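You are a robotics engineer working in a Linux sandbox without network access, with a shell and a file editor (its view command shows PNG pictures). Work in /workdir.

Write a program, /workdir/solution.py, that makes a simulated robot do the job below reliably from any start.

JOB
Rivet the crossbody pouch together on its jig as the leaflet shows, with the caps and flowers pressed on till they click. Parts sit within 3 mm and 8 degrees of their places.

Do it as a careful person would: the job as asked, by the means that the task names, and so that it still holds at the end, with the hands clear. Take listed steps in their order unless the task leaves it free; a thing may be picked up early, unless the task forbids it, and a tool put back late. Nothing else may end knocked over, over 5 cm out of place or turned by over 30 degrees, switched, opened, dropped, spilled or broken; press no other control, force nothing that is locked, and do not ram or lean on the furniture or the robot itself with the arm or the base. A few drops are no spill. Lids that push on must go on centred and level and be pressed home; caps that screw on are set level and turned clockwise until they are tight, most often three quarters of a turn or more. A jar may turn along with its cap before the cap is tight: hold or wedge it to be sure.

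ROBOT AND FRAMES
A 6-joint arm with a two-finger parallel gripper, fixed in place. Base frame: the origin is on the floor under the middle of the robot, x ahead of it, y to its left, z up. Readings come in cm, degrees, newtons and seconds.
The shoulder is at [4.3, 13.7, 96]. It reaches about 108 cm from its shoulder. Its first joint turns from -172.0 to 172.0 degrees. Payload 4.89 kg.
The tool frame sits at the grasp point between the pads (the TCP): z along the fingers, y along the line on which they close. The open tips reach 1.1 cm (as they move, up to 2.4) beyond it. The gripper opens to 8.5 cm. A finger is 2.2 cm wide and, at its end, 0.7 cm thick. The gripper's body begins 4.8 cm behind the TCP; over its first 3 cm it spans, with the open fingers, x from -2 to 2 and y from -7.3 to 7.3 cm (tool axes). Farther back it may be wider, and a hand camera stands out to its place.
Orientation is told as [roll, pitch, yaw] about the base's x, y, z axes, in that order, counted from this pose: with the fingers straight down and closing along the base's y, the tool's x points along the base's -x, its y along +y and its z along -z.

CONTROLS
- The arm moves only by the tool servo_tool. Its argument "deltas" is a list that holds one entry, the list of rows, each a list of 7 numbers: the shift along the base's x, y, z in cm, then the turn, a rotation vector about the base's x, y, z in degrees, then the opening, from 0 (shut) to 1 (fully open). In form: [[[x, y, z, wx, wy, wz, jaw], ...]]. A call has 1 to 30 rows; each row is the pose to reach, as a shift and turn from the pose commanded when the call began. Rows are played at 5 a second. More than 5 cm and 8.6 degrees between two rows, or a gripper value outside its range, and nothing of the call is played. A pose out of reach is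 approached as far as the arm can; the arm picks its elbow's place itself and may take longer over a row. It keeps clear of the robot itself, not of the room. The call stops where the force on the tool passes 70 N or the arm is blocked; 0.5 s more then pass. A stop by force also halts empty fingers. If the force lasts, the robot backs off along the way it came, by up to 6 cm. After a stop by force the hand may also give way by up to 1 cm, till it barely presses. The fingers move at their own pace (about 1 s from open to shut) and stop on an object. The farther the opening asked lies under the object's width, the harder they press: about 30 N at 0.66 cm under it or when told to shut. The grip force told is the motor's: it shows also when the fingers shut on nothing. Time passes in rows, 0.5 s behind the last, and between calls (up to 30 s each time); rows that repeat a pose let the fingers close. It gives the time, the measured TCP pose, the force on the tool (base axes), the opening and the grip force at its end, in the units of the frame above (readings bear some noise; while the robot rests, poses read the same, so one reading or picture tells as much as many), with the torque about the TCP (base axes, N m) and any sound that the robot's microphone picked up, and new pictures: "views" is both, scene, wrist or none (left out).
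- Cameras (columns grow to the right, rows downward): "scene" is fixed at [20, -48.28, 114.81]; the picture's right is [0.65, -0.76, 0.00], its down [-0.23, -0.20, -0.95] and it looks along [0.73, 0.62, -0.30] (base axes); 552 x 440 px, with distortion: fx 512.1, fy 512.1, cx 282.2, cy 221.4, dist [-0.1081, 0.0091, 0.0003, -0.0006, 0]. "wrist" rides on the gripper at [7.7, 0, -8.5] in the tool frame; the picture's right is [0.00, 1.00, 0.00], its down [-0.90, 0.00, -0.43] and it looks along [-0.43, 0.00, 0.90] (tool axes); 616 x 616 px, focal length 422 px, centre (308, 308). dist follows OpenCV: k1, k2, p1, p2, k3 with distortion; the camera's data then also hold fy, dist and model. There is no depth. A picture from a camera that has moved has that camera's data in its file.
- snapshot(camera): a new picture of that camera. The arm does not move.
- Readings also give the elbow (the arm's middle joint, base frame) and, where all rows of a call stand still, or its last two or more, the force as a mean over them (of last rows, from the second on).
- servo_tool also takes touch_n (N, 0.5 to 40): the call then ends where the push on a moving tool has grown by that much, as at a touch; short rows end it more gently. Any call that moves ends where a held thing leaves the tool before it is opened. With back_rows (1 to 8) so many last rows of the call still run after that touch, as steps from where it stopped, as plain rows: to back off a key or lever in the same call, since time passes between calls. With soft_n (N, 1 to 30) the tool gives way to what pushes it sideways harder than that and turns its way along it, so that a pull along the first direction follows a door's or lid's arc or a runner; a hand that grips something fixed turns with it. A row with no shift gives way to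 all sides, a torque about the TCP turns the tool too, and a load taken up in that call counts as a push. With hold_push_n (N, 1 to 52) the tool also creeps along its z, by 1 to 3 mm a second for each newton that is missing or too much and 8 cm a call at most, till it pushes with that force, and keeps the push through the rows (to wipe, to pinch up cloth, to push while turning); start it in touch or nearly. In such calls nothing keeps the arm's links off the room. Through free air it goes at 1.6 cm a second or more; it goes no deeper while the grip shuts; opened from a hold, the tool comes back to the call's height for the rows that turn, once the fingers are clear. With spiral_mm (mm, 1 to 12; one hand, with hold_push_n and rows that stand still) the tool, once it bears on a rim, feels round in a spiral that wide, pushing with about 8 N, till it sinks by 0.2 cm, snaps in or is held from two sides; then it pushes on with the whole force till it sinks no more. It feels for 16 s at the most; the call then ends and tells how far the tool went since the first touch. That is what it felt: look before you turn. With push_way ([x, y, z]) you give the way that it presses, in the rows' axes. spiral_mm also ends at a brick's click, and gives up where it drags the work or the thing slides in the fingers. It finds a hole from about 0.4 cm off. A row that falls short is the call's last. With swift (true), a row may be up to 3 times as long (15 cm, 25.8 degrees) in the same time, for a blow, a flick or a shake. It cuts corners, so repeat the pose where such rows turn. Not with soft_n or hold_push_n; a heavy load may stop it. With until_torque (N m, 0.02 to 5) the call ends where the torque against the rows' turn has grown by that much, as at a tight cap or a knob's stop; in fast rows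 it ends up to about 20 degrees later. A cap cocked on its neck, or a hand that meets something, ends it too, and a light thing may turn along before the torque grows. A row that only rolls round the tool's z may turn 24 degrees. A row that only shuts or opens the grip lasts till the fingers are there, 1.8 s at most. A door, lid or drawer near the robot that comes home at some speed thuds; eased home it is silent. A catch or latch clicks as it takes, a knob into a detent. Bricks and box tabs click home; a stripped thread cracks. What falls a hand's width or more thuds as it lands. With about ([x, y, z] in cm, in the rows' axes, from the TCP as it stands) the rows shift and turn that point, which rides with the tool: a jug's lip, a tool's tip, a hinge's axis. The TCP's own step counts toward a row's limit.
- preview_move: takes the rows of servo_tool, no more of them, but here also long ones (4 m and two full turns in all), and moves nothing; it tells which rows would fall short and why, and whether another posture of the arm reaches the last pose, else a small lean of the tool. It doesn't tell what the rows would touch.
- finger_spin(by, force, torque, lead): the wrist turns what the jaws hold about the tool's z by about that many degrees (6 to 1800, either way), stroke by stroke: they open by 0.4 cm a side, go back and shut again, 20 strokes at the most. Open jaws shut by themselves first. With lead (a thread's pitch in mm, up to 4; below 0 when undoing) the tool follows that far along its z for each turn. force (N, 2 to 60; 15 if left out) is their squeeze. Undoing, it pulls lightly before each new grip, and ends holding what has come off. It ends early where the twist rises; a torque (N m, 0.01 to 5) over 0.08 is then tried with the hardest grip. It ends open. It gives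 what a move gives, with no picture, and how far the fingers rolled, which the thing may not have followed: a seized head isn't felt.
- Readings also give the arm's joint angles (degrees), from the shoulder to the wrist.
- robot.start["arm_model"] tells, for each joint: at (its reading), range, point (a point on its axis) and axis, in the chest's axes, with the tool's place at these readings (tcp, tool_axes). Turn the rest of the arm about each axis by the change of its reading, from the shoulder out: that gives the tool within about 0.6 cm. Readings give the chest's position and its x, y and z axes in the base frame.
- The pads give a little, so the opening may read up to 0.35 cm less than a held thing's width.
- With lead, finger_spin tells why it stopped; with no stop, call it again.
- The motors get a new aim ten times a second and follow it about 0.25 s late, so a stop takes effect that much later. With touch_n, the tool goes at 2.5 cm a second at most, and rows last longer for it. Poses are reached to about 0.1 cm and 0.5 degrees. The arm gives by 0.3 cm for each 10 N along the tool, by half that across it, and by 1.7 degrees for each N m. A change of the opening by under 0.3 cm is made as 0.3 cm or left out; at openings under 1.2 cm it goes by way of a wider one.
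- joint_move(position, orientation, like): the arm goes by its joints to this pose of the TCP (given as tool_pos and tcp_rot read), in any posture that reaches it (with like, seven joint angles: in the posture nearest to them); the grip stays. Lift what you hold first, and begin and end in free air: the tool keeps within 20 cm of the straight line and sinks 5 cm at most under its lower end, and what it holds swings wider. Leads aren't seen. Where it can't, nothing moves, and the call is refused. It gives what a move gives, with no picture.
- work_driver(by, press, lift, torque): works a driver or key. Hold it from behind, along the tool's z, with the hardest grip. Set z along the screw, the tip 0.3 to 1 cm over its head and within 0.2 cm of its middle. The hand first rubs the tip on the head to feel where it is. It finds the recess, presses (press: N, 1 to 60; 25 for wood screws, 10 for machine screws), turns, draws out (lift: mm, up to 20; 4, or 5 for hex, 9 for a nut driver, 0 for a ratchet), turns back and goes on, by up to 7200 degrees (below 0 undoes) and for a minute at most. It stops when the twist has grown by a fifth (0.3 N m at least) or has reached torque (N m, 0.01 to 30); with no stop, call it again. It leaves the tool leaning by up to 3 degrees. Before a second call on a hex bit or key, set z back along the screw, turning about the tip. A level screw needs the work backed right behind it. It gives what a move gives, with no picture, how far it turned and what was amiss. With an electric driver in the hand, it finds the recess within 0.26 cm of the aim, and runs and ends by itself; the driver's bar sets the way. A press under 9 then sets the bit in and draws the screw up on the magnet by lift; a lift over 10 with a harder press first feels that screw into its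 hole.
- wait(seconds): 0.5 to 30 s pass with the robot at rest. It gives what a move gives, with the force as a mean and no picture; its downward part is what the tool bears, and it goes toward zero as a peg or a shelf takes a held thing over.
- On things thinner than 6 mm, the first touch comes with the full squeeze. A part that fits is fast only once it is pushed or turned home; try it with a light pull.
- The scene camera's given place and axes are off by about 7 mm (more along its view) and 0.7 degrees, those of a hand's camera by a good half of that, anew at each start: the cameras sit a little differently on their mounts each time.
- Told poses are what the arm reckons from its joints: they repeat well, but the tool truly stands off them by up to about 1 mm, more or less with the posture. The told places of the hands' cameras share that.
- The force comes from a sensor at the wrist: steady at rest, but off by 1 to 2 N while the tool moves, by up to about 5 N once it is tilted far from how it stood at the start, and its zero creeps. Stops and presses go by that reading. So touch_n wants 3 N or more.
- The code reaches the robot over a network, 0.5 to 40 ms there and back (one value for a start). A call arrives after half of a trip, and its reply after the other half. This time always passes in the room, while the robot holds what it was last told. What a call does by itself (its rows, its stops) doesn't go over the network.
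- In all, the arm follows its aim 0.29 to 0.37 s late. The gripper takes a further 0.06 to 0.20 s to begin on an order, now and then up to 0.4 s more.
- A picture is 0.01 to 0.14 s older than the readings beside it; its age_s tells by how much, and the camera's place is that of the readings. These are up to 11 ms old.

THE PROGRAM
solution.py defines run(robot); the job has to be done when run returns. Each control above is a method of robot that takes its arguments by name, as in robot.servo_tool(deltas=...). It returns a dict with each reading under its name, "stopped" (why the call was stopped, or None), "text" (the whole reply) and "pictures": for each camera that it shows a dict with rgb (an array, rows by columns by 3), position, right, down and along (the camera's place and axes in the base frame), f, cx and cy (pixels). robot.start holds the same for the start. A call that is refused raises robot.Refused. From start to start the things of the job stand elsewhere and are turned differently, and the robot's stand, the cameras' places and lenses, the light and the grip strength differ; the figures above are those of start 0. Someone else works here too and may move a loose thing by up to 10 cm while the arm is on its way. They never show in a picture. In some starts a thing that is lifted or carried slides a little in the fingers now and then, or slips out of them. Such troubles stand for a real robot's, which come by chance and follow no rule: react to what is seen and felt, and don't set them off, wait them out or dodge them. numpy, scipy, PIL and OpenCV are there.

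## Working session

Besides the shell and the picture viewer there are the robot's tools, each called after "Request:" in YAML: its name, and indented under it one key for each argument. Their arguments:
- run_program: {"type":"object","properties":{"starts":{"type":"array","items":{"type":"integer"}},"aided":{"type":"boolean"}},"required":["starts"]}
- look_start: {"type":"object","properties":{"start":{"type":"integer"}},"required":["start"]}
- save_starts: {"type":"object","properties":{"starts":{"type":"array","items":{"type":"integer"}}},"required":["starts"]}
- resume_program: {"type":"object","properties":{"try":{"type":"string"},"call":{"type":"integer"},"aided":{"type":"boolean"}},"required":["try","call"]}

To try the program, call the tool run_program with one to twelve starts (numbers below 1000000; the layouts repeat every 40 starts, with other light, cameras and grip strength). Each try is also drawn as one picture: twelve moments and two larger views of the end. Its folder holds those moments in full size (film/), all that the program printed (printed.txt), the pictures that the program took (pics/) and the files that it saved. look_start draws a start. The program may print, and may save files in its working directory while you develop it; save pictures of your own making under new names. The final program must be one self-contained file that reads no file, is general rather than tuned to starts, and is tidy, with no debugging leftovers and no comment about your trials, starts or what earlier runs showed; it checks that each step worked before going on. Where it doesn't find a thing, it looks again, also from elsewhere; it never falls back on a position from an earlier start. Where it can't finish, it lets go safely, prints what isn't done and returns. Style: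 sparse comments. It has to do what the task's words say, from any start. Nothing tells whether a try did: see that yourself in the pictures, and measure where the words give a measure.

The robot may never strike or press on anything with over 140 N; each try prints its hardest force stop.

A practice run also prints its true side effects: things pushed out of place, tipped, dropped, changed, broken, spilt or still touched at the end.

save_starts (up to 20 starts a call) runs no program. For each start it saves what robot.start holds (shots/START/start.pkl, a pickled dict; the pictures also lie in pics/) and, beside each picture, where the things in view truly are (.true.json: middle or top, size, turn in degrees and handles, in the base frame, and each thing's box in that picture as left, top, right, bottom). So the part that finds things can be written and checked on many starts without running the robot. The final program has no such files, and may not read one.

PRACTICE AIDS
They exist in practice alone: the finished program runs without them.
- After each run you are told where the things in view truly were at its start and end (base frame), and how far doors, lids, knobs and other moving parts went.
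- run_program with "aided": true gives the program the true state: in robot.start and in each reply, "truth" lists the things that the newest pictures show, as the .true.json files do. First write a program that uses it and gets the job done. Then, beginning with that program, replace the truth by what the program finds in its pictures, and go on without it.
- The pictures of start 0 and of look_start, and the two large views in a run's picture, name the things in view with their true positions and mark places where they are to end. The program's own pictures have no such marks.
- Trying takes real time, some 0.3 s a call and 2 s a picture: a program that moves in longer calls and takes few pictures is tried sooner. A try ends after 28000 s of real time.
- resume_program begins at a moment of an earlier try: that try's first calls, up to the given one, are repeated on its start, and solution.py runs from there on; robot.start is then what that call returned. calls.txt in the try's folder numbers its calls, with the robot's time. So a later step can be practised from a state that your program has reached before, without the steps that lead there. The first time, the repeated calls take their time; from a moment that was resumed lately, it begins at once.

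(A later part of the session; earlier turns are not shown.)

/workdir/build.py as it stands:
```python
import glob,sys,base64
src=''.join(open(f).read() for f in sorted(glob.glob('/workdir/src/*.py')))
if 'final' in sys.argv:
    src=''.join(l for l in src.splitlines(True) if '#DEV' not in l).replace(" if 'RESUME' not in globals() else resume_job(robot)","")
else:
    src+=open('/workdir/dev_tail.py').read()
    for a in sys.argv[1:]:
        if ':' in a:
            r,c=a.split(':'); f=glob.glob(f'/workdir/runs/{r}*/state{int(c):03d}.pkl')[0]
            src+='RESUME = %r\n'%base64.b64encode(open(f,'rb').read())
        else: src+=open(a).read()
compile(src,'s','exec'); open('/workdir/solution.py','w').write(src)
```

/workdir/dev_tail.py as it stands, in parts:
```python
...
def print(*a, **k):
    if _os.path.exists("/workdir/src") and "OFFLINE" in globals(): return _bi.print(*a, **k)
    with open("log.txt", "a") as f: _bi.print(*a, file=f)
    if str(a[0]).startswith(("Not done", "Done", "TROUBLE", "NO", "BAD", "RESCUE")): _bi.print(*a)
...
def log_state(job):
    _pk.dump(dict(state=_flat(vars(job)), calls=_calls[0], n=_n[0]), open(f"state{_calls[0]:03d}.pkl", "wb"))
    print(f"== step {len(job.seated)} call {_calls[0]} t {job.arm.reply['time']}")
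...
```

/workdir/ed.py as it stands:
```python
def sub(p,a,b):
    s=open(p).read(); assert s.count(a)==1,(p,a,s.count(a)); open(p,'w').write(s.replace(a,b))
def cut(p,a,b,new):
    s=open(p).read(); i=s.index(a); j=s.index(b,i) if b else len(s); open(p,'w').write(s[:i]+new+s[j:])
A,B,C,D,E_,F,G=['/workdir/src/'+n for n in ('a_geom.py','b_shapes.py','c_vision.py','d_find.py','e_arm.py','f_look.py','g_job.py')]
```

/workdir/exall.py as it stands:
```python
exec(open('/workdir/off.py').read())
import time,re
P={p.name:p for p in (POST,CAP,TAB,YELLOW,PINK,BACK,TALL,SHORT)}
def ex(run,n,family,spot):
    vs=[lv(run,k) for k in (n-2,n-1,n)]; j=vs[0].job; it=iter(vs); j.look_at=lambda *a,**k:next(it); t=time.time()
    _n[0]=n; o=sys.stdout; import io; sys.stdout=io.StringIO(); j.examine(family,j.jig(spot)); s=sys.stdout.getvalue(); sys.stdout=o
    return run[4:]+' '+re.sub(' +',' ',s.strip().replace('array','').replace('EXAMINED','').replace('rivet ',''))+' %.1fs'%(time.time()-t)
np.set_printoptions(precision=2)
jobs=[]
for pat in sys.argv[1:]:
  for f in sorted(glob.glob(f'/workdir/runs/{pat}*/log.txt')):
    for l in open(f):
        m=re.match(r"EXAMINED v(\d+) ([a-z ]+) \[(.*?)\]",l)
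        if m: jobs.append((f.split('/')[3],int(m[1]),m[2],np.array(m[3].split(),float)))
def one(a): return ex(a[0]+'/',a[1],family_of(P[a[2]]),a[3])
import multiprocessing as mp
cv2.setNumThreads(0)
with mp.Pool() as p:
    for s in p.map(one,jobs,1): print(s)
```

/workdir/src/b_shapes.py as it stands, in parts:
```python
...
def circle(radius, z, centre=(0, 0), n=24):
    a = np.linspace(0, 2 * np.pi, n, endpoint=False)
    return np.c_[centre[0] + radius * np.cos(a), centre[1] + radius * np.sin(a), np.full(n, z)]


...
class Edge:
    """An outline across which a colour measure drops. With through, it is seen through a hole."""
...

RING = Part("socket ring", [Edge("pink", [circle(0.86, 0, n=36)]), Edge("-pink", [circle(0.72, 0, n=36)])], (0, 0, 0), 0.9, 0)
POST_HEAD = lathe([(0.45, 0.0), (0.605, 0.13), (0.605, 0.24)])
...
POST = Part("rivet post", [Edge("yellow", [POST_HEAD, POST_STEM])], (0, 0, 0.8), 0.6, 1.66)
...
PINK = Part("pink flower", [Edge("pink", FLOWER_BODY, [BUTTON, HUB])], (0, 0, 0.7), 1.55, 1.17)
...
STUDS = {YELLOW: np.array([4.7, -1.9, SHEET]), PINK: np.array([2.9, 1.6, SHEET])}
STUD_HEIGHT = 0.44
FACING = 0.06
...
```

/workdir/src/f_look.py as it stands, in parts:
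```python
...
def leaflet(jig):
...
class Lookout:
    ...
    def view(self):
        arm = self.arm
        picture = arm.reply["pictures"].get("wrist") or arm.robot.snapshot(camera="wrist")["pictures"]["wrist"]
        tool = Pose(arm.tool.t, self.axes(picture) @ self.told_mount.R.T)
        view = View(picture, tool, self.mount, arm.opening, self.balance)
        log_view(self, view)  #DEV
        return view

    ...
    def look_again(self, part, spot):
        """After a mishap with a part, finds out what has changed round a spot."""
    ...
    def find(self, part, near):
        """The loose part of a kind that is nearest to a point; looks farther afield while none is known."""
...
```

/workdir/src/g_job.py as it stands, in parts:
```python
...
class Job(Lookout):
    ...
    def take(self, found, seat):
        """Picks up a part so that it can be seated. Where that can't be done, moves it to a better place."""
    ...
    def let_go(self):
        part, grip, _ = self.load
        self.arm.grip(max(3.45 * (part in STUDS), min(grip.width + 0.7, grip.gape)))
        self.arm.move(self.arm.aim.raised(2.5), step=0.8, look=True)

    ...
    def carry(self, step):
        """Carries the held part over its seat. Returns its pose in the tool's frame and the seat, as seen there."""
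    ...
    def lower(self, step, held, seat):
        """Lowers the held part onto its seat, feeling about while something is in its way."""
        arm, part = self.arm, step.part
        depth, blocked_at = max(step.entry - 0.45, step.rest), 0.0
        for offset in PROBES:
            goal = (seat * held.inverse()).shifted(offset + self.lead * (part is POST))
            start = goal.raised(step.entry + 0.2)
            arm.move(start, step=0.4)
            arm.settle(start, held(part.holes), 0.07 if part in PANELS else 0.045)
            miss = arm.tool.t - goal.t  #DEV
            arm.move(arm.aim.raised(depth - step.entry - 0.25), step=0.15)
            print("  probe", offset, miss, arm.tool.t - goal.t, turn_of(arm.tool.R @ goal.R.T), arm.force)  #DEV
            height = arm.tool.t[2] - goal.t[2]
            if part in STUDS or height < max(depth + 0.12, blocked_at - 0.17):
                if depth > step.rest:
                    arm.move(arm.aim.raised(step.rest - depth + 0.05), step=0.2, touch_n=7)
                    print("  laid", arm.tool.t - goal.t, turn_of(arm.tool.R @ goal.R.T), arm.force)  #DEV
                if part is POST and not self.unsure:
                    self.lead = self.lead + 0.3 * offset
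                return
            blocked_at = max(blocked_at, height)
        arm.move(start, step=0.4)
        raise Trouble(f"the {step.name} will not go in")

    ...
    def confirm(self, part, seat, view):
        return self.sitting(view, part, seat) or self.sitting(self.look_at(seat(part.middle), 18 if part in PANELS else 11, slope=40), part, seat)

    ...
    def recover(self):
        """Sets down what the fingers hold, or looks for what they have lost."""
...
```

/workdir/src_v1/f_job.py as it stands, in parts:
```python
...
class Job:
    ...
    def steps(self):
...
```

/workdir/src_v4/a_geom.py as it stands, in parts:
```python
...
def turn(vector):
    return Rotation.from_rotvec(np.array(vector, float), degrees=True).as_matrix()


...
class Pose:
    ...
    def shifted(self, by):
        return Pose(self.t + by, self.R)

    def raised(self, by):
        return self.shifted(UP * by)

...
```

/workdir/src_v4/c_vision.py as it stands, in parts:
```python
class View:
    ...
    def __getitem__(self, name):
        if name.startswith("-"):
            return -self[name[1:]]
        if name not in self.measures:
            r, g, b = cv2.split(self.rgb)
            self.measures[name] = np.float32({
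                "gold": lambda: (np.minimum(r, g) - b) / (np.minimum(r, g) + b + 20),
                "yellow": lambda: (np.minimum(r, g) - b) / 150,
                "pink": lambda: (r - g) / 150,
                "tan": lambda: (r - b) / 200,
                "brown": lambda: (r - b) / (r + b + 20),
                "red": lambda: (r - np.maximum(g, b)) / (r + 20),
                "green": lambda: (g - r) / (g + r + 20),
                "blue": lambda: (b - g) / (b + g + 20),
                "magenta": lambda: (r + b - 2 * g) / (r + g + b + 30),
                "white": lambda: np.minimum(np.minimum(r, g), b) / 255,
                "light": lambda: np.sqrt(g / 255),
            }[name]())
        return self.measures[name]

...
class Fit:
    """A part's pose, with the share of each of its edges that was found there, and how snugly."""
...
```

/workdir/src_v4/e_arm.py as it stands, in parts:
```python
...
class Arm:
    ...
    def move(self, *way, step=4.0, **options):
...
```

```bash
cd /workdir && cat > e1.py <<'EOF'
from ed import *
sub(C,'''                "pink": lambda: (r - g) / 150,
''','''                "rust": lambda: (r - g) / 150,
                "pink": lambda: (r + b - 2 * g) / 150,
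''')
sub(B,'''[Edge("pink", [circle(0.86, 0, n=36)]), Edge("-pink", [circle(0.72, 0, n=36)])]''','''[Edge("rust", [circle(0.86, 0, n=36)]), Edge("-rust", [circle(0.72, 0, n=36)])]''')
EOF
python e1.py; python exall.py 026_start50 2>&1 | cut -c1-160
cat > x2.py <<'EOF'


def _work(self):
    step, arm = self.steps[-1], self.arm
    for k, (r, ang) in enumerate(PLAN):
        try:
            self.load = None
            log_state(self)
            found = self.find(PINK, step.seat.t)
            self.loose.remove(found)
            if not self.take(found, step.seat): continue
            held, seat = self.carry(step)
            self.lower(step, held, seat.shifted(turn([0, 0, ang]) @ [r, 0, 0]))
            h, f = (arm.tool * held).t - seat.t, arm.force
            if UNLOAD: arm.move(arm.aim.raised(np.clip(0.055 * (arm.force[2] - 1), 0, 0.4)), step=0.2)
            f2 = arm.force
            self.let_go()
            pose = self.confirm(PINK, seat.raised(step.rest), self.view())
            print("NOTE", r, ang, h, f, round(f2[2], 1), "ok" if pose else "FAIL", pose and round(pose.yaw - seat.yaw, 1))
            if pose: self.loose.append(Fit(PINK, Pose(pose.t, yaw=pose.yaw), [1], [1], 1))
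            else: self.look_again(PINK, seat.t)
        except Trouble as e:
            print("TROUBLE", e); self.recover()
Job.work = _work
PLAN = [(r, a) for r in (0, 0.08, 0.14, 0.2) for a in (0, 90, 180, 270, 315)]
UNLOAD = False
EOF
cat > fixstate.py <<'EOF'
_rj = resume_job
def resume_job(robot):
    job = _rj(robot); done = [s.done for s in job.steps]; job.steps = list(leaflet(job.jig))
    for s, d in zip(job.steps, done): s.done = d
    return job
EOF
cat fixstate.py >> dev_tail.py; python build.py 026_start50:211 x2.py
```

```text
start50/  v68 pink flower [-4.68 2.2 -0.68] [('pink flower', ([-4.68, 2.19, -0.24]), 180, -4, 2.63)] 1.2s
start50/  v76 pink flower [3.41 1.33 1.19] [('pink flower', ([3.18, 1.45, 1.14]), 29, 2, 1.96)] 1.0s
start50/  v80 pink flower [ -3.72 -17.4 -0.18] [('pink flower', ([ -3.68, -17.41, 0.27]), 180, 44, 2.59)] 1.2s
start50/  v88 pink flower [3.56 1.53 1.39] [('pink flower', ([3.19, 1.52, 2.31]), 180, 0, 2.42)] 1.1s
start50/  v95 pink flower [3.47 1.56 1.39] [('pink flower', ([3.09, 1.52, 2.35]), 180, -1, 2.43)] 1.5s
start50/  v102 pink flower [3.51 1.46 1.39] [('pink flower', ([3.16, 1.45, 2.33]), 180, -3, 2.25)] 1.1s
start50/  v109 pink flower [3.4 1.46 1.39] [('pink flower', ([3.04, 1.46, 2.33]), 180, -4, 2.52)] 1.1s
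start50/  v116 pink flower [3.4 1.51 1.39] [('pink flower', ([3.04, 1.5 , 2.34]), 180, 3, 2.32)] 1.4s
start50/  v123 pink flower [3.38 1.53 1.39] [('pink flower', ([3.04, 1.53, 2.32]), 180, -1, 2.34)] 1.1s
```

Request:
resume_program:
  try: "026_start50"
  call: 211

```text
start 50: the program ran to its end; ended at 964 s after 231 calls; force stops 0; side effects: none; picture: runs/028_start50/film.png
truly, at the start (base frame, cm): rivet post middle [79.9, -9.0, 76.3], turned -92.0 degrees; rivet post middle [79.7, -13.2, 76.3], turned -92.0 degrees; rivet post middle [79.6, -17.4, 76.3], turned -92.0 degrees; rivet post middle [84.1, -9.1, 76.3], turned -92.0 degrees; rivet post middle [83.9, -13.3, 76.3], turned -92.0 degrees; rivet post middle [83.8, -17.5, 76.3], turned -92.0 degrees; back panel middle [87.9, 44.7, 76.2], turned -91.0 degrees; tall pocket middle [87.2, 30.7, 76.2], turned -91.0 degrees; short pocket middle [90.9, -28.7, 76.2], turned -92.0 degrees; strap tab middle [80.4, -24.4, 76.0], turned -92.0 degrees; strap tab middle [80.2, -31.4, 76.0], turned -92.0 degrees; rivet cap middle [88.3, -9.3, 76.0], turned -92.0 degrees; rivet cap middle [88.1, -13.5, 76.0], turned -92.0 degrees; rivet cap middle [88.0, -17.7, 76.0], turned -92.0 degrees; rivet cap middle [92.5, -9.4, 76.0], turned -92.0 degrees; rivet cap middle [92.3, -13.6, 76.0], turned -92.0 degrees
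truly, at the end (base frame, cm): back panel middle [94.1, 6.4, 77.1], turned -90.0 degrees; tall pocket middle [92.1, 6.4, 77.3], turned -90.0 degrees; short pocket middle [90.1, 6.4, 77.6], turned -90.0 degrees; strap tab middle [98.7, 13.0, 77.5], turned 90.0 degrees; strap tab middle [98.8, 0.0, 77.5], turned -92.0 degrees; rivet cap middle [98.8, 2.1, 77.7], turned -121.0 degrees; rivet cap middle [94.8, 2.0, 77.7], turned -91.0 degrees; rivet cap middle [85.3, 10.8, 77.7], turned -101.0 degrees; rivet cap middle [98.8, 10.8, 77.7], turned -118.0 degrees; rivet cap middle [94.8, 10.9, 77.7], turned -100.0 degrees; rivet cap middle [85.3, 2.0, 77.7], turned -101.0 degrees; felt flower middle [88.5, 7.8, 78.1], turned -151.0 degrees; felt flower middle [90.0, 4.5, 77.8], turned -84.0 degrees; rivet jig middle [94.0, 6.5, 76.1], turned -90.0 degrees; crossbody pouch leaflet middle [118.5, 6.5, 88.3], turned -90.0 degrees; rivet tray middle [87.3, -21.0, 75.6], turned -92.0 degrees
ok -0.8
BAD v69 pink flower [-0.1  -0.01  0.1 ] 8.962695690142288 1.4023859585817036 [0.9]
NOTE 0 180 [ 0.05 -0.01  0.18] [0.6 0.  2.7] 2.7 ok 1.3
NOTE 0 270 [0.02 0.   0.22] [-0.1  0.4  3.2] 3.2 ok -2.7
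NOTE 0 315 [0.01 0.01 0.18] [ 0.2 -0.1  3.5] 3.5 ok 0.9
BAD v79 pink flower [-0.    0.14 -0.01] 0.8289773707245189 6.266424872037106 [1.]
BAD v80 pink flower [-0.03  0.13 -0.  ] 0.889903094131942 6.4019288489456585 [1.]
NOTE 0.08 0 [0.04 0.02 0.25] [-0.3 -0.1  4.3] 4.3 FAIL None
BAD v87 pink flower [0.34 0.08 0.18] 11.637284977745468 1.2323886027636775 [0.87]
BAD v88 pink flower [0.22 0.07 0.22] 12.073960850125335 1.151013498281685 [0.95]
NOTE 0.08 90 [0.06 0.08 0.54] [-0.6  0.1  8.3] 8.3 FAIL None
RESCUE pink flower 2.15 0.0 0 18.0 0 to [ -4.25 -17.47   1.85]
BAD v99 pink flower [ 0.26 -0.1   0.19] 9.058411300039669 -5.4909105571969405 [0.95]
BAD v100 pink flower [ 0.2  -0.11  0.22] 9.147506251955193 -5.8739991220457455 [0.96]
NOTE 0.08 270 [ 0.09 -0.07  0.49] [-0.5 -0.1  6.5] 6.5 FAIL None
RESCUE pink flower 2.15 0.0 0 18.0 0 to [ -4.25 -17.47   1.85]
BAD v111 pink flower [ 0.27 -0.    0.15] 8.661506539937525 -0.07567572010509593 [0.99]
BAD v112 pink flower [ 0.24 -0.01  0.15] 8.564637804359696 -0.25173243735810047 [0.97]
NOTE 0.14 0 [ 0.12 -0.02  0.38] [-0.4 -0.4  5.7] 5.7 FAIL None
RESCUE pink flower 2.15 0.0 0 18.0 0 to [ -4.25 -17.47   1.85]
NOTE 0.14 180 [-0.13 -0.01  0.23] [-0.6  0.5  3.3] 3.3 ok -0.5
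BAD v126 pink flower [ 0.05 -0.03  0.  ] 0.6589270896026818 5.634456033248171 [1.]
BAD v127 pink flower [0.03 0.   0.02] 0.7699096139832127 5.605379333629429 [0.99]
NOTE 0.14 270 [ 0.01 -0.15  0.31] [-0.7  0.3  5.2] 5.2 FAIL None
BAD v134 pink flower [-0.03  0.12  0.04] 1.9121426049988846 -0.2800289443593158 [0.23]
BAD v135 pink flower [-0.13  0.18  0.  ] 0.5183076028374473 0.5094058530384018 [0.29]
NOTE 0.14 315 [ 0.16 -0.12  0.3 ] [-0.4  0.1  3.8] 3.8 FAIL None
RESCUE pink flower 2.15 0.0 -60 18.0 0 to [ -2.7  -19.12   1.85]
TROUBLE the pink flower is not where it was
RESCUE pink flower 2.15 0.0 -60 18.0 0 to [ -2.74 -19.12   1.85]
TROUBLE the fingers missed the pink flower
RESCUE pink flower 2.15 0.0 -60 18.0 0 to [ -2.74 -19.12   1.85]
TROUBLE the fingers missed the pink flower
BAD v158 pink flower [ 0.28 -0.18  0.1 ] 12.230969275093699 -1.8899158331838635 [0.98]
BAD v159 pink flower [ 0.22 -0.18  0.14] 12.693446728765679 -1.844444441482267 [0.99]
NOTE 0.2 315 [ 0.14 -0.16  0.36] [-0.2  0.2  5.4] 5.4 FAIL None
Done: the pouch is riveted together.
```

```bash
cd /workdir && grep -v "^plan\|^==\|^note\|twist" runs/028_start50/log.txt | cut -c1-190 | head -120
```

```text
close v61 pink flower [ 96.07 -10.37  75.45] d [-0.08 -0.04  0.  ] [0.   0.   0.83] [1.] [182]
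grip pink flower 2.15 16.5 [-0.02 -0.01  0.04] [ 0.19 -0.05  0.3 ] 56.5
hand v62 pink flower [88.23  8.01 78.19] d [ 0.05 -0.03 -0.01] [-0.3   0.53  0.75] [0.91] [118]
mark v62 pocket's face [85.35  6.39 76.85] d [ 0.08 -0.08 -0.01] [ 0.   -0.   -0.21] [0.95] [340]
  probe [0. 0. 0.] [-0.    0.04  0.66] [0.01 0.03 0.24] [-0.03 -0.17  0.1 ] [-0.2 -0.2  3.3]
after v63 pink flower [88.29  8.01 77.17] d [ 0.04  0.03 -0.01] [ 0.09  0.89 -2.14] [1.] [179]
NOTE 0 0 [0.02 0.03 0.24] [-0.2 -0.2  3.3] 3.3 ok -2.1
close v64 pink flower [88.28  7.95 77.17] d [-0.01 -0.06  0.  ] [-0.    0.   -0.09] [1.] [180]
grip pink flower 2.15 14.0 [-0.03  0.    0.  ] [-0.79  1.05  0.16] 64.5
hand v65 pink flower [88.21  8.01 78.23] d [ 0.03 -0.04 -0.  ] [-0.05  0.15 -0.05] [0.95] [120]
mark v65 pocket's face [85.4   6.37 76.87] d [ 0.13 -0.06  0.02] [ 0.   -0.    0.37] [0.96] [337]
  probe [0. 0. 0.] [-0.01 -0.03  0.64] [ 0.01 -0.    0.16] [-0.15 -0.05 -0.1 ] [ 0.1 -0.3  2.2]
after v66 pink flower [88.24  7.96 77.17] d [-0.05 -0.02 -0.03] [ 0.06  0.61 -0.8 ] [1.] [184]
NOTE 0 90 [ 0.01 -0.01  0.16] [ 0.1 -0.3  2.2] 2.2 ok -0.8
close v67 pink flower [88.19  7.9  77.17] d [-0.05 -0.06  0.  ] [-0.   -0.   -0.25] [0.99] [180]
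grip pink flower 2.15 14.4 [0.02 0.01 0.13] [-1.04  0.83  1.37] 65.4
hand v68 pink flower [88.33  7.98 78.2 ] d [ 0.14 -0.04  0.01] [ 0.05 -0.35  0.15] [0.97] [121]
mark v68 pocket's face [85.25  6.35 76.85] d [-0.01 -0.11 -0.01] [ 0.01 -0.   -0.12] [0.95] [346]
  probe [0. 0. 0.] [ 0.02 -0.02  0.66] [ 0.04 -0.01  0.18] [-0.06 -0.15  0.27] [0.6 0.  2.7]
after v69 pink flower [88.06  7.94 77.28] d [-0.21  0.02  0.09] [-2.07 -8.72  1.24] [0.9] [199]
BAD v69 pink flower [-0.1  -0.01  0.1 ] 8.962695690142288 1.4023859585817036 [0.9]
after v70 pink flower [88.04  7.96 77.3 ] d [-0.16  0.02  0.12] [-0.47 -3.65  1.26] [0.8] [206]
NOTE 0 180 [ 0.05 -0.01  0.18] [0.6 0.  2.7] 2.7 ok 1.3
close v71 pink flower [87.95  7.97 77.3 ] d [-0.09  0.01  0.  ] [ 0.   -0.    0.29] [0.69] [180]
grip pink flower 2.15 13.8 [ 0.04  0.04 -0.03] [ 0.37 -0.3   0.27] 77.7
hand v72 pink flower [88.28  8.01 78.2 ] d [ 0.15 -0.04  0.  ] [ 0.12 -0.97 -3.04] [0.9] [121]
mark v72 pocket's face [85.18  6.36 76.85] d [-0.09 -0.09 -0.01] [ 0.   -0.01  0.09] [0.94] [341]
  probe [0. 0. 0.] [ 0.01 -0.04  0.66] [0.03 0.01 0.22] [-0.1   0.12 -0.03] [-0.1  0.4  3.2]
after v73 pink flower [88.14  7.94 77.17] d [ 0.06 -0.02 -0.01] [ 0.02  0.39 -2.74] [1.] [182]
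NOTE 0 270 [0.02 0.   0.22] [-0.1  0.4  3.2] 3.2 ok -2.7
close v74 pink flower [88.14  7.93 77.17] d [-0.   -0.01 -0.  ] [ 0.    0.   -0.02] [1.] [180]
grip pink flower 2.15 14.5 [-0.01  0.04 -0.04] [0.38 0.11 0.39] 77.1
hand v75 pink flower [88.17  7.96 78.25] d [ 0.05 -0.04 -0.02] [-0.13  2.67 -0.09] [0.96] [111]
mark v75 pocket's face [85.31  6.31 76.86] d [ 0.04 -0.09  0.  ] [-0.   -0.    0.66] [0.76] [337]
  probe [0. 0. 0.] [0.02 0.02 0.66] [0.02 0.01 0.18] [-0.04  0.17  0.11] [ 0.2 -0.1  3.5]
after v76 pink flower [88.16  7.96 77.16] d [-0.02  0.02 -0.02] [-0.04  0.55  0.95] [1.] [180]
NOTE 0 315 [0.01 0.01 0.18] [ 0.2 -0.1  3.5] 3.5 ok 0.9
close v77 pink flower [88.1   7.88 77.16] d [-0.06 -0.08  0.  ] [-0.   -0.   -0.06] [1.] [180]
grip pink flower 2.15 13.8 [ 0.02  0.02 -0.  ] [-0.52  1.17  0.27] 66.5
hand v78 pink flower [88.2   8.01 78.24] d [ 0.02 -0.05 -0.  ] [-0.1   0.08  0.21] [0.94] [120]
mark v78 pocket's face [85.25  6.31 76.87] d [-0.01 -0.18  0.01] [ 0.   -0.   -0.35] [0.87] [344]
  probe [0. 0. 0.] [-0.05  0.02  0.58] [-0.05  0.02  0.24] [-0.1  -0.31  0.31] [-0.3 -0.1  4.3]
after v79 pink flower [88.16  8.03 77.19] d [ 0.01  0.14 -0.01] [-0.05  0.83  6.27] [1.] [180]
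BAD v79 pink flower [-0.    0.14 -0.01] 0.8289773707245189 6.266424872037106 [1.]
after v80 pink flower [88.13  8.02 77.2 ] d [-0.02  0.13 -0.  ] [0.03 0.89 6.4 ] [1.] [197]
BAD v80 pink flower [-0.03  0.13 -0.  ] 0.889903094131942 6.4019288489456585 [1.]
NOTE 0.08 0 [0.04 0.02 0.25] [-0.3 -0.1  4.3] 4.3 FAIL None
EXAMINED v84 pink flower [3.06 1.59 1.39] [('pink flower', array([2.86, 1.57, 0.9 ]), 0, 6, 2.71)]
close v85 pink flower [88.12  8.03 77.23] d [-0.01  0.   -0.  ] [0.   0.   0.03] [1.] [182]
grip pink flower 2.15 14.7 [-0.03 -0.01  0.03] [-0.6   0.76  1.7 ] 67.8
hand v86 pink flower [88.12  7.97 78.26] d [-0.01 -0.04 -0.02] [-0.04  2.24  0.19] [0.98] [113]
mark v86 pocket's face [85.35  6.43 76.87] d [0.09 0.03 0.02] [-0.   -0.    0.69] [0.96] [337]
  probe [0. 0. 0.] [-0.    0.    0.61] [0.05 0.   0.54] [-0.04 -0.36  0.15] [-0.6  0.1  8.3]
after v87 pink flower [88.57  8.14 77.38] d [0.47 0.12 0.17] [-3.15 11.2   1.51] [0.87] [148]
BAD v87 pink flower [0.34 0.08 0.18] 11.637284977745468 1.2323886027636775 [0.87]
after v88 pink flower [88.46  8.13 77.42] d [0.36 0.11 0.2 ] [-3.18 11.65  1.45] [0.95] [172]
BAD v88 pink flower [0.22 0.07 0.22] 12.073960850125335 1.151013498281685 [0.95]
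NOTE 0.08 90 [0.06 0.08 0.54] [-0.6  0.1  8.3] 8.3 FAIL None
EXAMINED v92 pink flower [3.52 1.71 1.19] [('pink flower', array([2.98, 1.68, 1.3 ]), 13, 2, 2.33)]
RESCUE pink flower 2.15 0.0 0 18.0 0 to [ -4.25 -17.47   1.85]
grip pink flower 2.15 14.4 [-0.    0.   -0.03] [-0.08 -0.16  0.75] 76.7
   ! 614.9 ['stopped in row 5: the force on the tool changed by as much as was asked; the commanded pose now lies on the ro'] [ 0.2 -0.2  1.1]
EXAMINED v96 pink flower [ -3.77 -17.54  -0.18] [('pink flower', array([ -3.78, -17.54,  -0.9 ]), 0, -3, 2.62)]
close v97 pink flower [ 81.48 -11.11  75.44] d [ 0.   -0.02  0.  ] [ 0.   0.  -0.1] [1.] [180]
grip pink flower 2.18 15.6 [-0.04 -0.02  0.06] [0.06 0.14 0.27] 90.8
hand v98 pink flower [88.24  8.   78.21] d [ 0.07 -0.03 -0.01] [ 0.07  0.42 -3.7 ] [0.77] [117]
mark v98 pocket's face [85.37  6.38 76.87] d [ 0.1  -0.01  0.02] [-0.   -0.    0.68] [0.95] [335]
  probe [0. 0. 0.] [ 0.02 -0.01  0.6 ] [0.08 0.   0.49] [ 0.15 -0.32  0.08] [-0.5 -0.1  6.5]
after v99 pink flower [88.51  7.92 77.39] d [ 0.35 -0.16  0.18] [ 4.59  7.82 -5.78] [0.95] [160]
BAD v99 pink flower [ 0.26 -0.1   0.19] 9.058411300039669 -5.4909105571969405 [0.95]
after v100 pink flower [88.45  7.91 77.42] d [ 0.3  -0.17  0.22] [ 4.49  7.98 -6.16] [0.96] [182]
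BAD v100 pink flower [ 0.2  -0.11  0.22] 9.147506251955193 -5.8739991220457455 [0.96]
NOTE 0.08 270 [ 0.09 -0.07  0.49] [-0.5 -0.1  6.5] 6.5 FAIL None
EXAMINED v104 pink flower [3.51 1.43 1.19] [('pink flower', array([3.  , 1.46, 1.31]), 10, -5, 2.48)]
RESCUE pink flower 2.15 0.0 0 18.0 0 to [ -4.25 -17.47   1.85]
grip pink flower 2.18 14.4 [-0.03 -0.02  0.02] [0.05 0.21 0.1 ] 76.3
   ! 678.8 ['stopped in row 5: the force on the tool changed by as much as was asked; the commanded pose now lies on the ro'] [0.9 0.  0.6]
EXAMINED v108 pink flower [ -3.65 -17.43  -0.18] [('pink flower', array([ -3.69, -17.46,  -0.9 ]), 0, -5, 2.61)]
close v109 pink flower [ 81.58 -11.02  75.43] d [ 0.02 -0.01  0.  ] [ 0.    0.   -0.01] [0.99] [180]
grip pink flower 2.15 13.7 [-0.    0.01  0.02] [0.   0.22 0.47] 90.7
hand v110 pink flower [88.22  8.03 78.21] d [ 0.03 -0.05 -0.01] [-0.22  0.59  0.05] [0.95] [118]
mark v110 pocket's face [85.37  6.4  76.87] d [ 0.1  -0.01  0.02] [0.   0.   0.58] [0.96] [340]
  probe [0. 0. 0.] [-0.02  0.01  0.65] [-0.01 -0.02  0.38] [-0.03  0.19  0.09] [-0.4 -0.4  5.7]
after v111 pink flower [88.52  8.02 77.35] d [ 0.36 -0.04  0.14] [ 3.35  7.99 -0.31] [0.99] [163]
BAD v111 pink flower [ 0.27 -0.    0.15] 8.661506539937525 -0.07567572010509593 [0.99]
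after v112 pink flower [88.5   8.01 77.35] d [ 0.34 -0.06  0.15] [ 3.31  7.9  -0.48] [0.97] [180]
BAD v112 pink flower [ 0.24 -0.01  0.15] 8.564637804359696 -0.25173243735810047 [0.97]
NOTE 0.14 0 [ 0.12 -0.02  0.38] [-0.4 -0.4  5.7] 5.7 FAIL None
EXAMINED v116 pink flower [3.47 1.52 1.19] [('pink flower', array([3.08, 1.57, 1.16]), 9, 0, 2.41)]
RESCUE pink flower 2.15 0.0 0 18.0 0 to [ -4.25 -17.47   1.85]
grip pink flower 2.15 15.8 [-0.02 -0.02  0.05] [ 0.16 -0.08  0.51] 76.7
   ! 741.9 ['stopped in row 5: the force on the tool changed by as much as was asked; the commanded pose now lies on the ro'] [0.2 0.4 0.9]
EXAMINED v120 pink flower [ -3.68 -17.47  -0.18] [('pink flower', array([ -3.71, -17.48,  -0.89]), 0, -5, 2.65)]
close v121 pink flower [ 81.54 -11.03  75.44] d [-0.01 -0.01 -0.  ] [0.   0.   0.03] [0.98] [180]
grip pink flower 2.15 14.1 [0.02 0.05 0.01] [-0.28 -0.14  0.43] 90.8
hand v122 pink flower [88.25  8.01 78.2 ] d [ 0.06 -0.03 -0.01] [0.05 0.32 0.08] [0.98] [119]
mark v122 pocket's face [85.36  6.42 76.86] d [0.09 0.03 0.01] [-0.01 -0.    0.74] [0.93] [336]
  probe [0. 0. 0.] [ 0.01 -0.05  0.62] [0.01 0.   0.23] [-0.14 -0.08 -0.05] [-0.6  0.5  3.3]
after v123 pink flower [88.17  8.07 77.19] d [-0.07  0.02 -0.01] [ 0.01  0.76 -0.53] [0.99] [178]
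NOTE 0.14 180 [-0.13 -0.01  0.23] [-0.6  0.5  3.3] 3.3 ok -0.5
close v124 pink flower [88.14  8.07 77.19] d [-0.02 -0.   -0.  ] [-0.    0.   -0.04] [0.98] [181]
grip pink flower 2.15 14.5 [ 0.05 -0.01  0.04] [0.02 0.1  0.43] 77.3
hand v125 pink flower [88.19  7.93 78.25] d [ 0.06 -0.04 -0.02] [-0.03  2.7  -0.14] [1.] [111]
mark v125 pocket's face [85.27  6.37 76.85] d [-0.   -0.05 -0.01] [ 0.   -0.    0.52] [0.95] [341]
  probe [0. 0. 0.] [ 0.02 -0.03  0.63] [ 0.   -0.02  0.31] [ 0.15 -0.1   0.08] [-0.7  0.3  5.2]
after v126 pink flower [88.21  7.96 77.18] d [ 0.06 -0.03  0.  ] [0.25 0.61 5.63] [1.] [177]
BAD v126 pink flower [ 0.05 -0.03  0.  ] 0.6589270896026818 5.634456033248171 [1.]
after v127 pink flower [88.18  7.99 77.2 ] d [0.04 0.   0.02] [0.05 0.77 5.6 ] [0.99] [195]
BAD v127 pink flower [0.03 0.   0.02] 0.7699096139832127 5.605379333629429 [0.99]
NOTE 0.14 270 [ 0.01 -0.15  0.31] [-0.7  0.3  5.2] 5.2 FAIL None
EXAMINED v131 pink flower [3.06 1.53 1.39] [('pink flower', array([2.88, 1.53, 0.89]), 0, 6, 2.61)]
close v132 pink flower [88.14  7.98 77.22] d [-0. -0. -0.] [0.   0.   0.17] [1.] [180]
grip pink flower 2.15 14.4 [ 0.01 -0.01  0.02] [-0.89  1.16  0.63] 67.6
hand v133 pink flower [88.21  8.05 78.22] d [ 0.03 -0.04 -0.01] [-0.03  1.88  0.27] [0.98] [113]
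mark v133 pocket's face [85.29  6.4  76.86] d [ 0.03 -0.08  0.  ] [ 0.   -0.   -0.34] [0.7] [345]
  probe [0. 0. 0.] [ 0.02 -0.04  0.63] [ 0.07 -0.02  0.31] [-0.04  0.08  0.13] [-0.4  0.1  3.8]
after v134 pink flower [88.17  8.11 77.23] d [-0.05  0.14  0.04] [-1.09 -1.57 -0.29] [0.23] [186]
BAD v134 pink flower [-0.03  0.12  0.04] 1.9121426049988846 -0.2800289443593158 [0.23]
after v135 pink flower [88.07  8.16 77.19] d [-0.14  0.18  0.  ] [-0.05 -0.51  0.51] [0.29] [201]
BAD v135 pink flower [-0.13  0.18  0.  ] 0.5183076028374473 0.5094058530384018 [0.29]
```

```bash
cd /workdir && cat > e1.py <<'EOF'
from ed import *
sub(G,'''        depth, blocked_at = max(step.entry - 0.45, step.rest), 0.0
''','''        rest = step.rest + 0.22 * (part in STUDS)  # a squeezed flower's hole is too narrow to go right down
        depth, blocked_at = max(step.entry - 0.45, rest), 0.0
''')
sub(G,"self.lead * (part is POST))","self.lead * (part is POST or part in STUDS))")
sub(G,'''            if part in STUDS or height < max(depth + 0.12, blocked_at - 0.17):
                if depth > step.rest:
                    arm.move(arm.aim.raised(step.rest - depth + 0.05), step=0.2, touch_n=7)''','''            if height < max(depth + 0.12, blocked_at - 0.17):
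                if depth > rest:
                    arm.move(arm.aim.raised(rest - depth + 0.05), step=0.2, touch_n=7)''')
sub(B,"STUD_HEIGHT = 0.44","STUD_HEIGHT = 0.55")
EOF
python e1.py; sed -i 's/^PLAN = .*/PLAN = [(r, a) for r in (0, 0.08, 0.14) for a in (0, 90, 180, 270, 45, 135, 225, 315)]/' x2.py; python build.py 026_start50:211 x2.py
```

```text
(no output)
```

Request:
resume_program:
  try: "026_start50"
  call: 211

```text
start 50: the program ran to its end; ended at 1080 s after 335 calls; force stops 0; side effects: none; picture: runs/029_start50/film.png
truly, at the start (base frame, cm): rivet post middle [79.9, -9.0, 76.3], turned -92.0 degrees; rivet post middle [79.7, -13.2, 76.3], turned -92.0 degrees; rivet post middle [79.6, -17.4, 76.3], turned -92.0 degrees; rivet post middle [84.1, -9.1, 76.3], turned -92.0 degrees; rivet post middle [83.9, -13.3, 76.3], turned -92.0 degrees; rivet post middle [83.8, -17.5, 76.3], turned -92.0 degrees; back panel middle [87.9, 44.7, 76.2], turned -91.0 degrees; tall pocket middle [87.2, 30.7, 76.2], turned -91.0 degrees; short pocket middle [90.9, -28.7, 76.2], turned -92.0 degrees; strap tab middle [80.4, -24.4, 76.0], turned -92.0 degrees; strap tab middle [80.2, -31.4, 76.0], turned -92.0 degrees; rivet cap middle [88.3, -9.3, 76.0], turned -92.0 degrees; rivet cap middle [88.1, -13.5, 76.0], turned -92.0 degrees; rivet cap middle [88.0, -17.7, 76.0], turned -92.0 degrees; rivet cap middle [92.5, -9.4, 76.0], turned -92.0 degrees; rivet cap middle [92.3, -13.6, 76.0], turned -92.0 degrees
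truly, at the end (base frame, cm): back panel middle [93.1, 6.3, 77.3], turned -86.0 degrees; tall pocket middle [91.2, 6.2, 77.5], turned -86.0 degrees; short pocket middle [89.1, 5.9, 77.8], turned -86.0 degrees; strap tab middle [98.7, 12.8, 77.7], turned 63.0 degrees; strap tab middle [98.9, 0.1, 77.6], turned -76.0 degrees; rivet cap middle [98.2, 2.2, 78.0], turned -108.0 degrees; rivet cap middle [94.2, 2.0, 78.0], turned -99.0 degrees; rivet cap middle [84.1, 10.1, 78.0], turned -97.0 degrees; rivet cap middle [97.7, 10.9, 78.0], turned -118.0 degrees; rivet cap middle [93.5, 10.8, 78.0], turned -97.0 degrees; rivet cap middle [84.7, 1.3, 78.0], turned -98.0 degrees; felt flower middle [88.0, 8.0, 78.0], turned -87.0 degrees; felt flower middle [89.1, 4.0, 78.0], turned -81.0 degrees; rivet jig middle [94.0, 6.5, 76.1], turned -90.0 degrees; rivet tray middle [87.3, -21.0, 75.6], turned -92.0 degrees; crossbody pouch leaflet middle [118.5, 6.5, 88.3], turned -90.0 degrees
NOTE 0 0 [-0.06 -0.02  0.29] [ 0.2 -0.2 -0.1] -0.1 ok -3.6
NOTE 0 90 [-0.07 -0.01  0.25] [ 0.9  0.1 -0.2] -0.2 ok 0.3
NOTE 0 180 [-0.03 -0.03  0.36] [ 0.4 -0.1  2.7] 2.7 ok 3.5
NOTE 0 270 [-0.06  0.05  0.33] [0.2 0.1 1. ] 1.0 ok -1.3
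NOTE 0 45 [-0.09 -0.03  0.29] [0.2 0.3 0.5] 0.5 ok 0.9
TROUBLE the pink flower has slid in the fingers
NOTE 0 225 [-0.04 -0.01  0.3 ] [0.3 0.1 0.7] 0.7 ok -0.6
NOTE 0 315 [-0.18  0.06  0.37] [0.3 0.1 2.5] 2.5 ok 1.1
NOTE 0.08 0 [0.01 0.02 0.33] [ 0.6 -0.6  2.5] 2.5 ok 0.8
NOTE 0.08 90 [-0.06  0.09  0.31] [ 0.6 -0.4  1.1] 1.1 ok 0.7
BAD v96 pink flower [-0.02 -0.02  0.17] 9.682249124426093 0.46772591136380015 [0.93]
BAD v97 pink flower [-0.12 -0.01  0.19] 9.457453294369843 0.2577140253653454 [0.96]
NOTE 0.08 180 [-0.14 -0.01  0.41] [-0.2  0.2  3.7] 3.7 FAIL None
RESCUE pink flower 2.15 0.0 0 18.0 0 to [ -4.25 -17.47   1.85]
BAD v108 pink flower [0.27 0.22 0.06] 0.5850005853802371 -0.22004177756338095 [1.]
BAD v109 pink flower [0.26 0.21 0.08] 0.7867116869581149 -0.2724557266239458 [0.99]
NOTE 0.08 45 [0.13 0.18 0.25] [-0.3  0.4  0.3] 0.3 FAIL None
BAD v119 pink flower [0.08 0.33 0.04] 0.8184435649944172 -0.9732941606959855 [1.]
BAD v120 pink flower [0.05 0.35 0.07] 0.7578895842102584 -0.9654619296466649 [0.98]
NOTE 0.08 135 [-0.02  0.29  0.3 ] [0.5 0.1 0.2] 0.2 FAIL None
NOTE 0.08 225 [ 0.03 -0.09  0.26] [-0.3  0.1  0.2] 0.2 ok -0.2
NOTE 0.08 315 [ 0.   -0.01  0.22] [ 0.3  0.3 -0.3] -0.3 ok 0.2
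NOTE 0.14 0 [0.08 0.02 0.29] [0.  0.  0.2] 0.2 ok 0.2
BAD v136 pink flower [-0.05  0.27  0.03] 0.7139298837699888 -0.49234816925323344 [0.99]
BAD v137 pink flower [-0.07  0.26  0.05] 0.7071234771433832 -0.760606247202702 [0.99]
NOTE 0.14 90 [-0.05  0.14  0.24] [0.2 0.4 0.3] 0.3 FAIL None
NOTE 0.14 180 [-0.2   0.05  0.29] [-0.3  0.5  0.3] 0.3 ok -0.9
NOTE 0.14 270 [ 0.04 -0.16  0.3 ] [0.2 0.6 0.7] 0.7 ok 0.1
NOTE 0.14 45 [0.05 0.12 0.27] [-0.1  0.2  0.6] 0.6 ok 0.4
NOTE 0.14 135 [-0.1   0.12  0.28] [0.1 0.1 0.3] 0.3 ok -1.6
NOTE 0.14 225 [-0.17 -0.1   0.26] [0.4 0.5 0.3] 0.3 ok 0.4
NOTE 0.14 315 [ 0.05 -0.09  0.29] [0.  0.3 0.3] 0.3 ok 2.8
Done: the pouch is riveted together.
```

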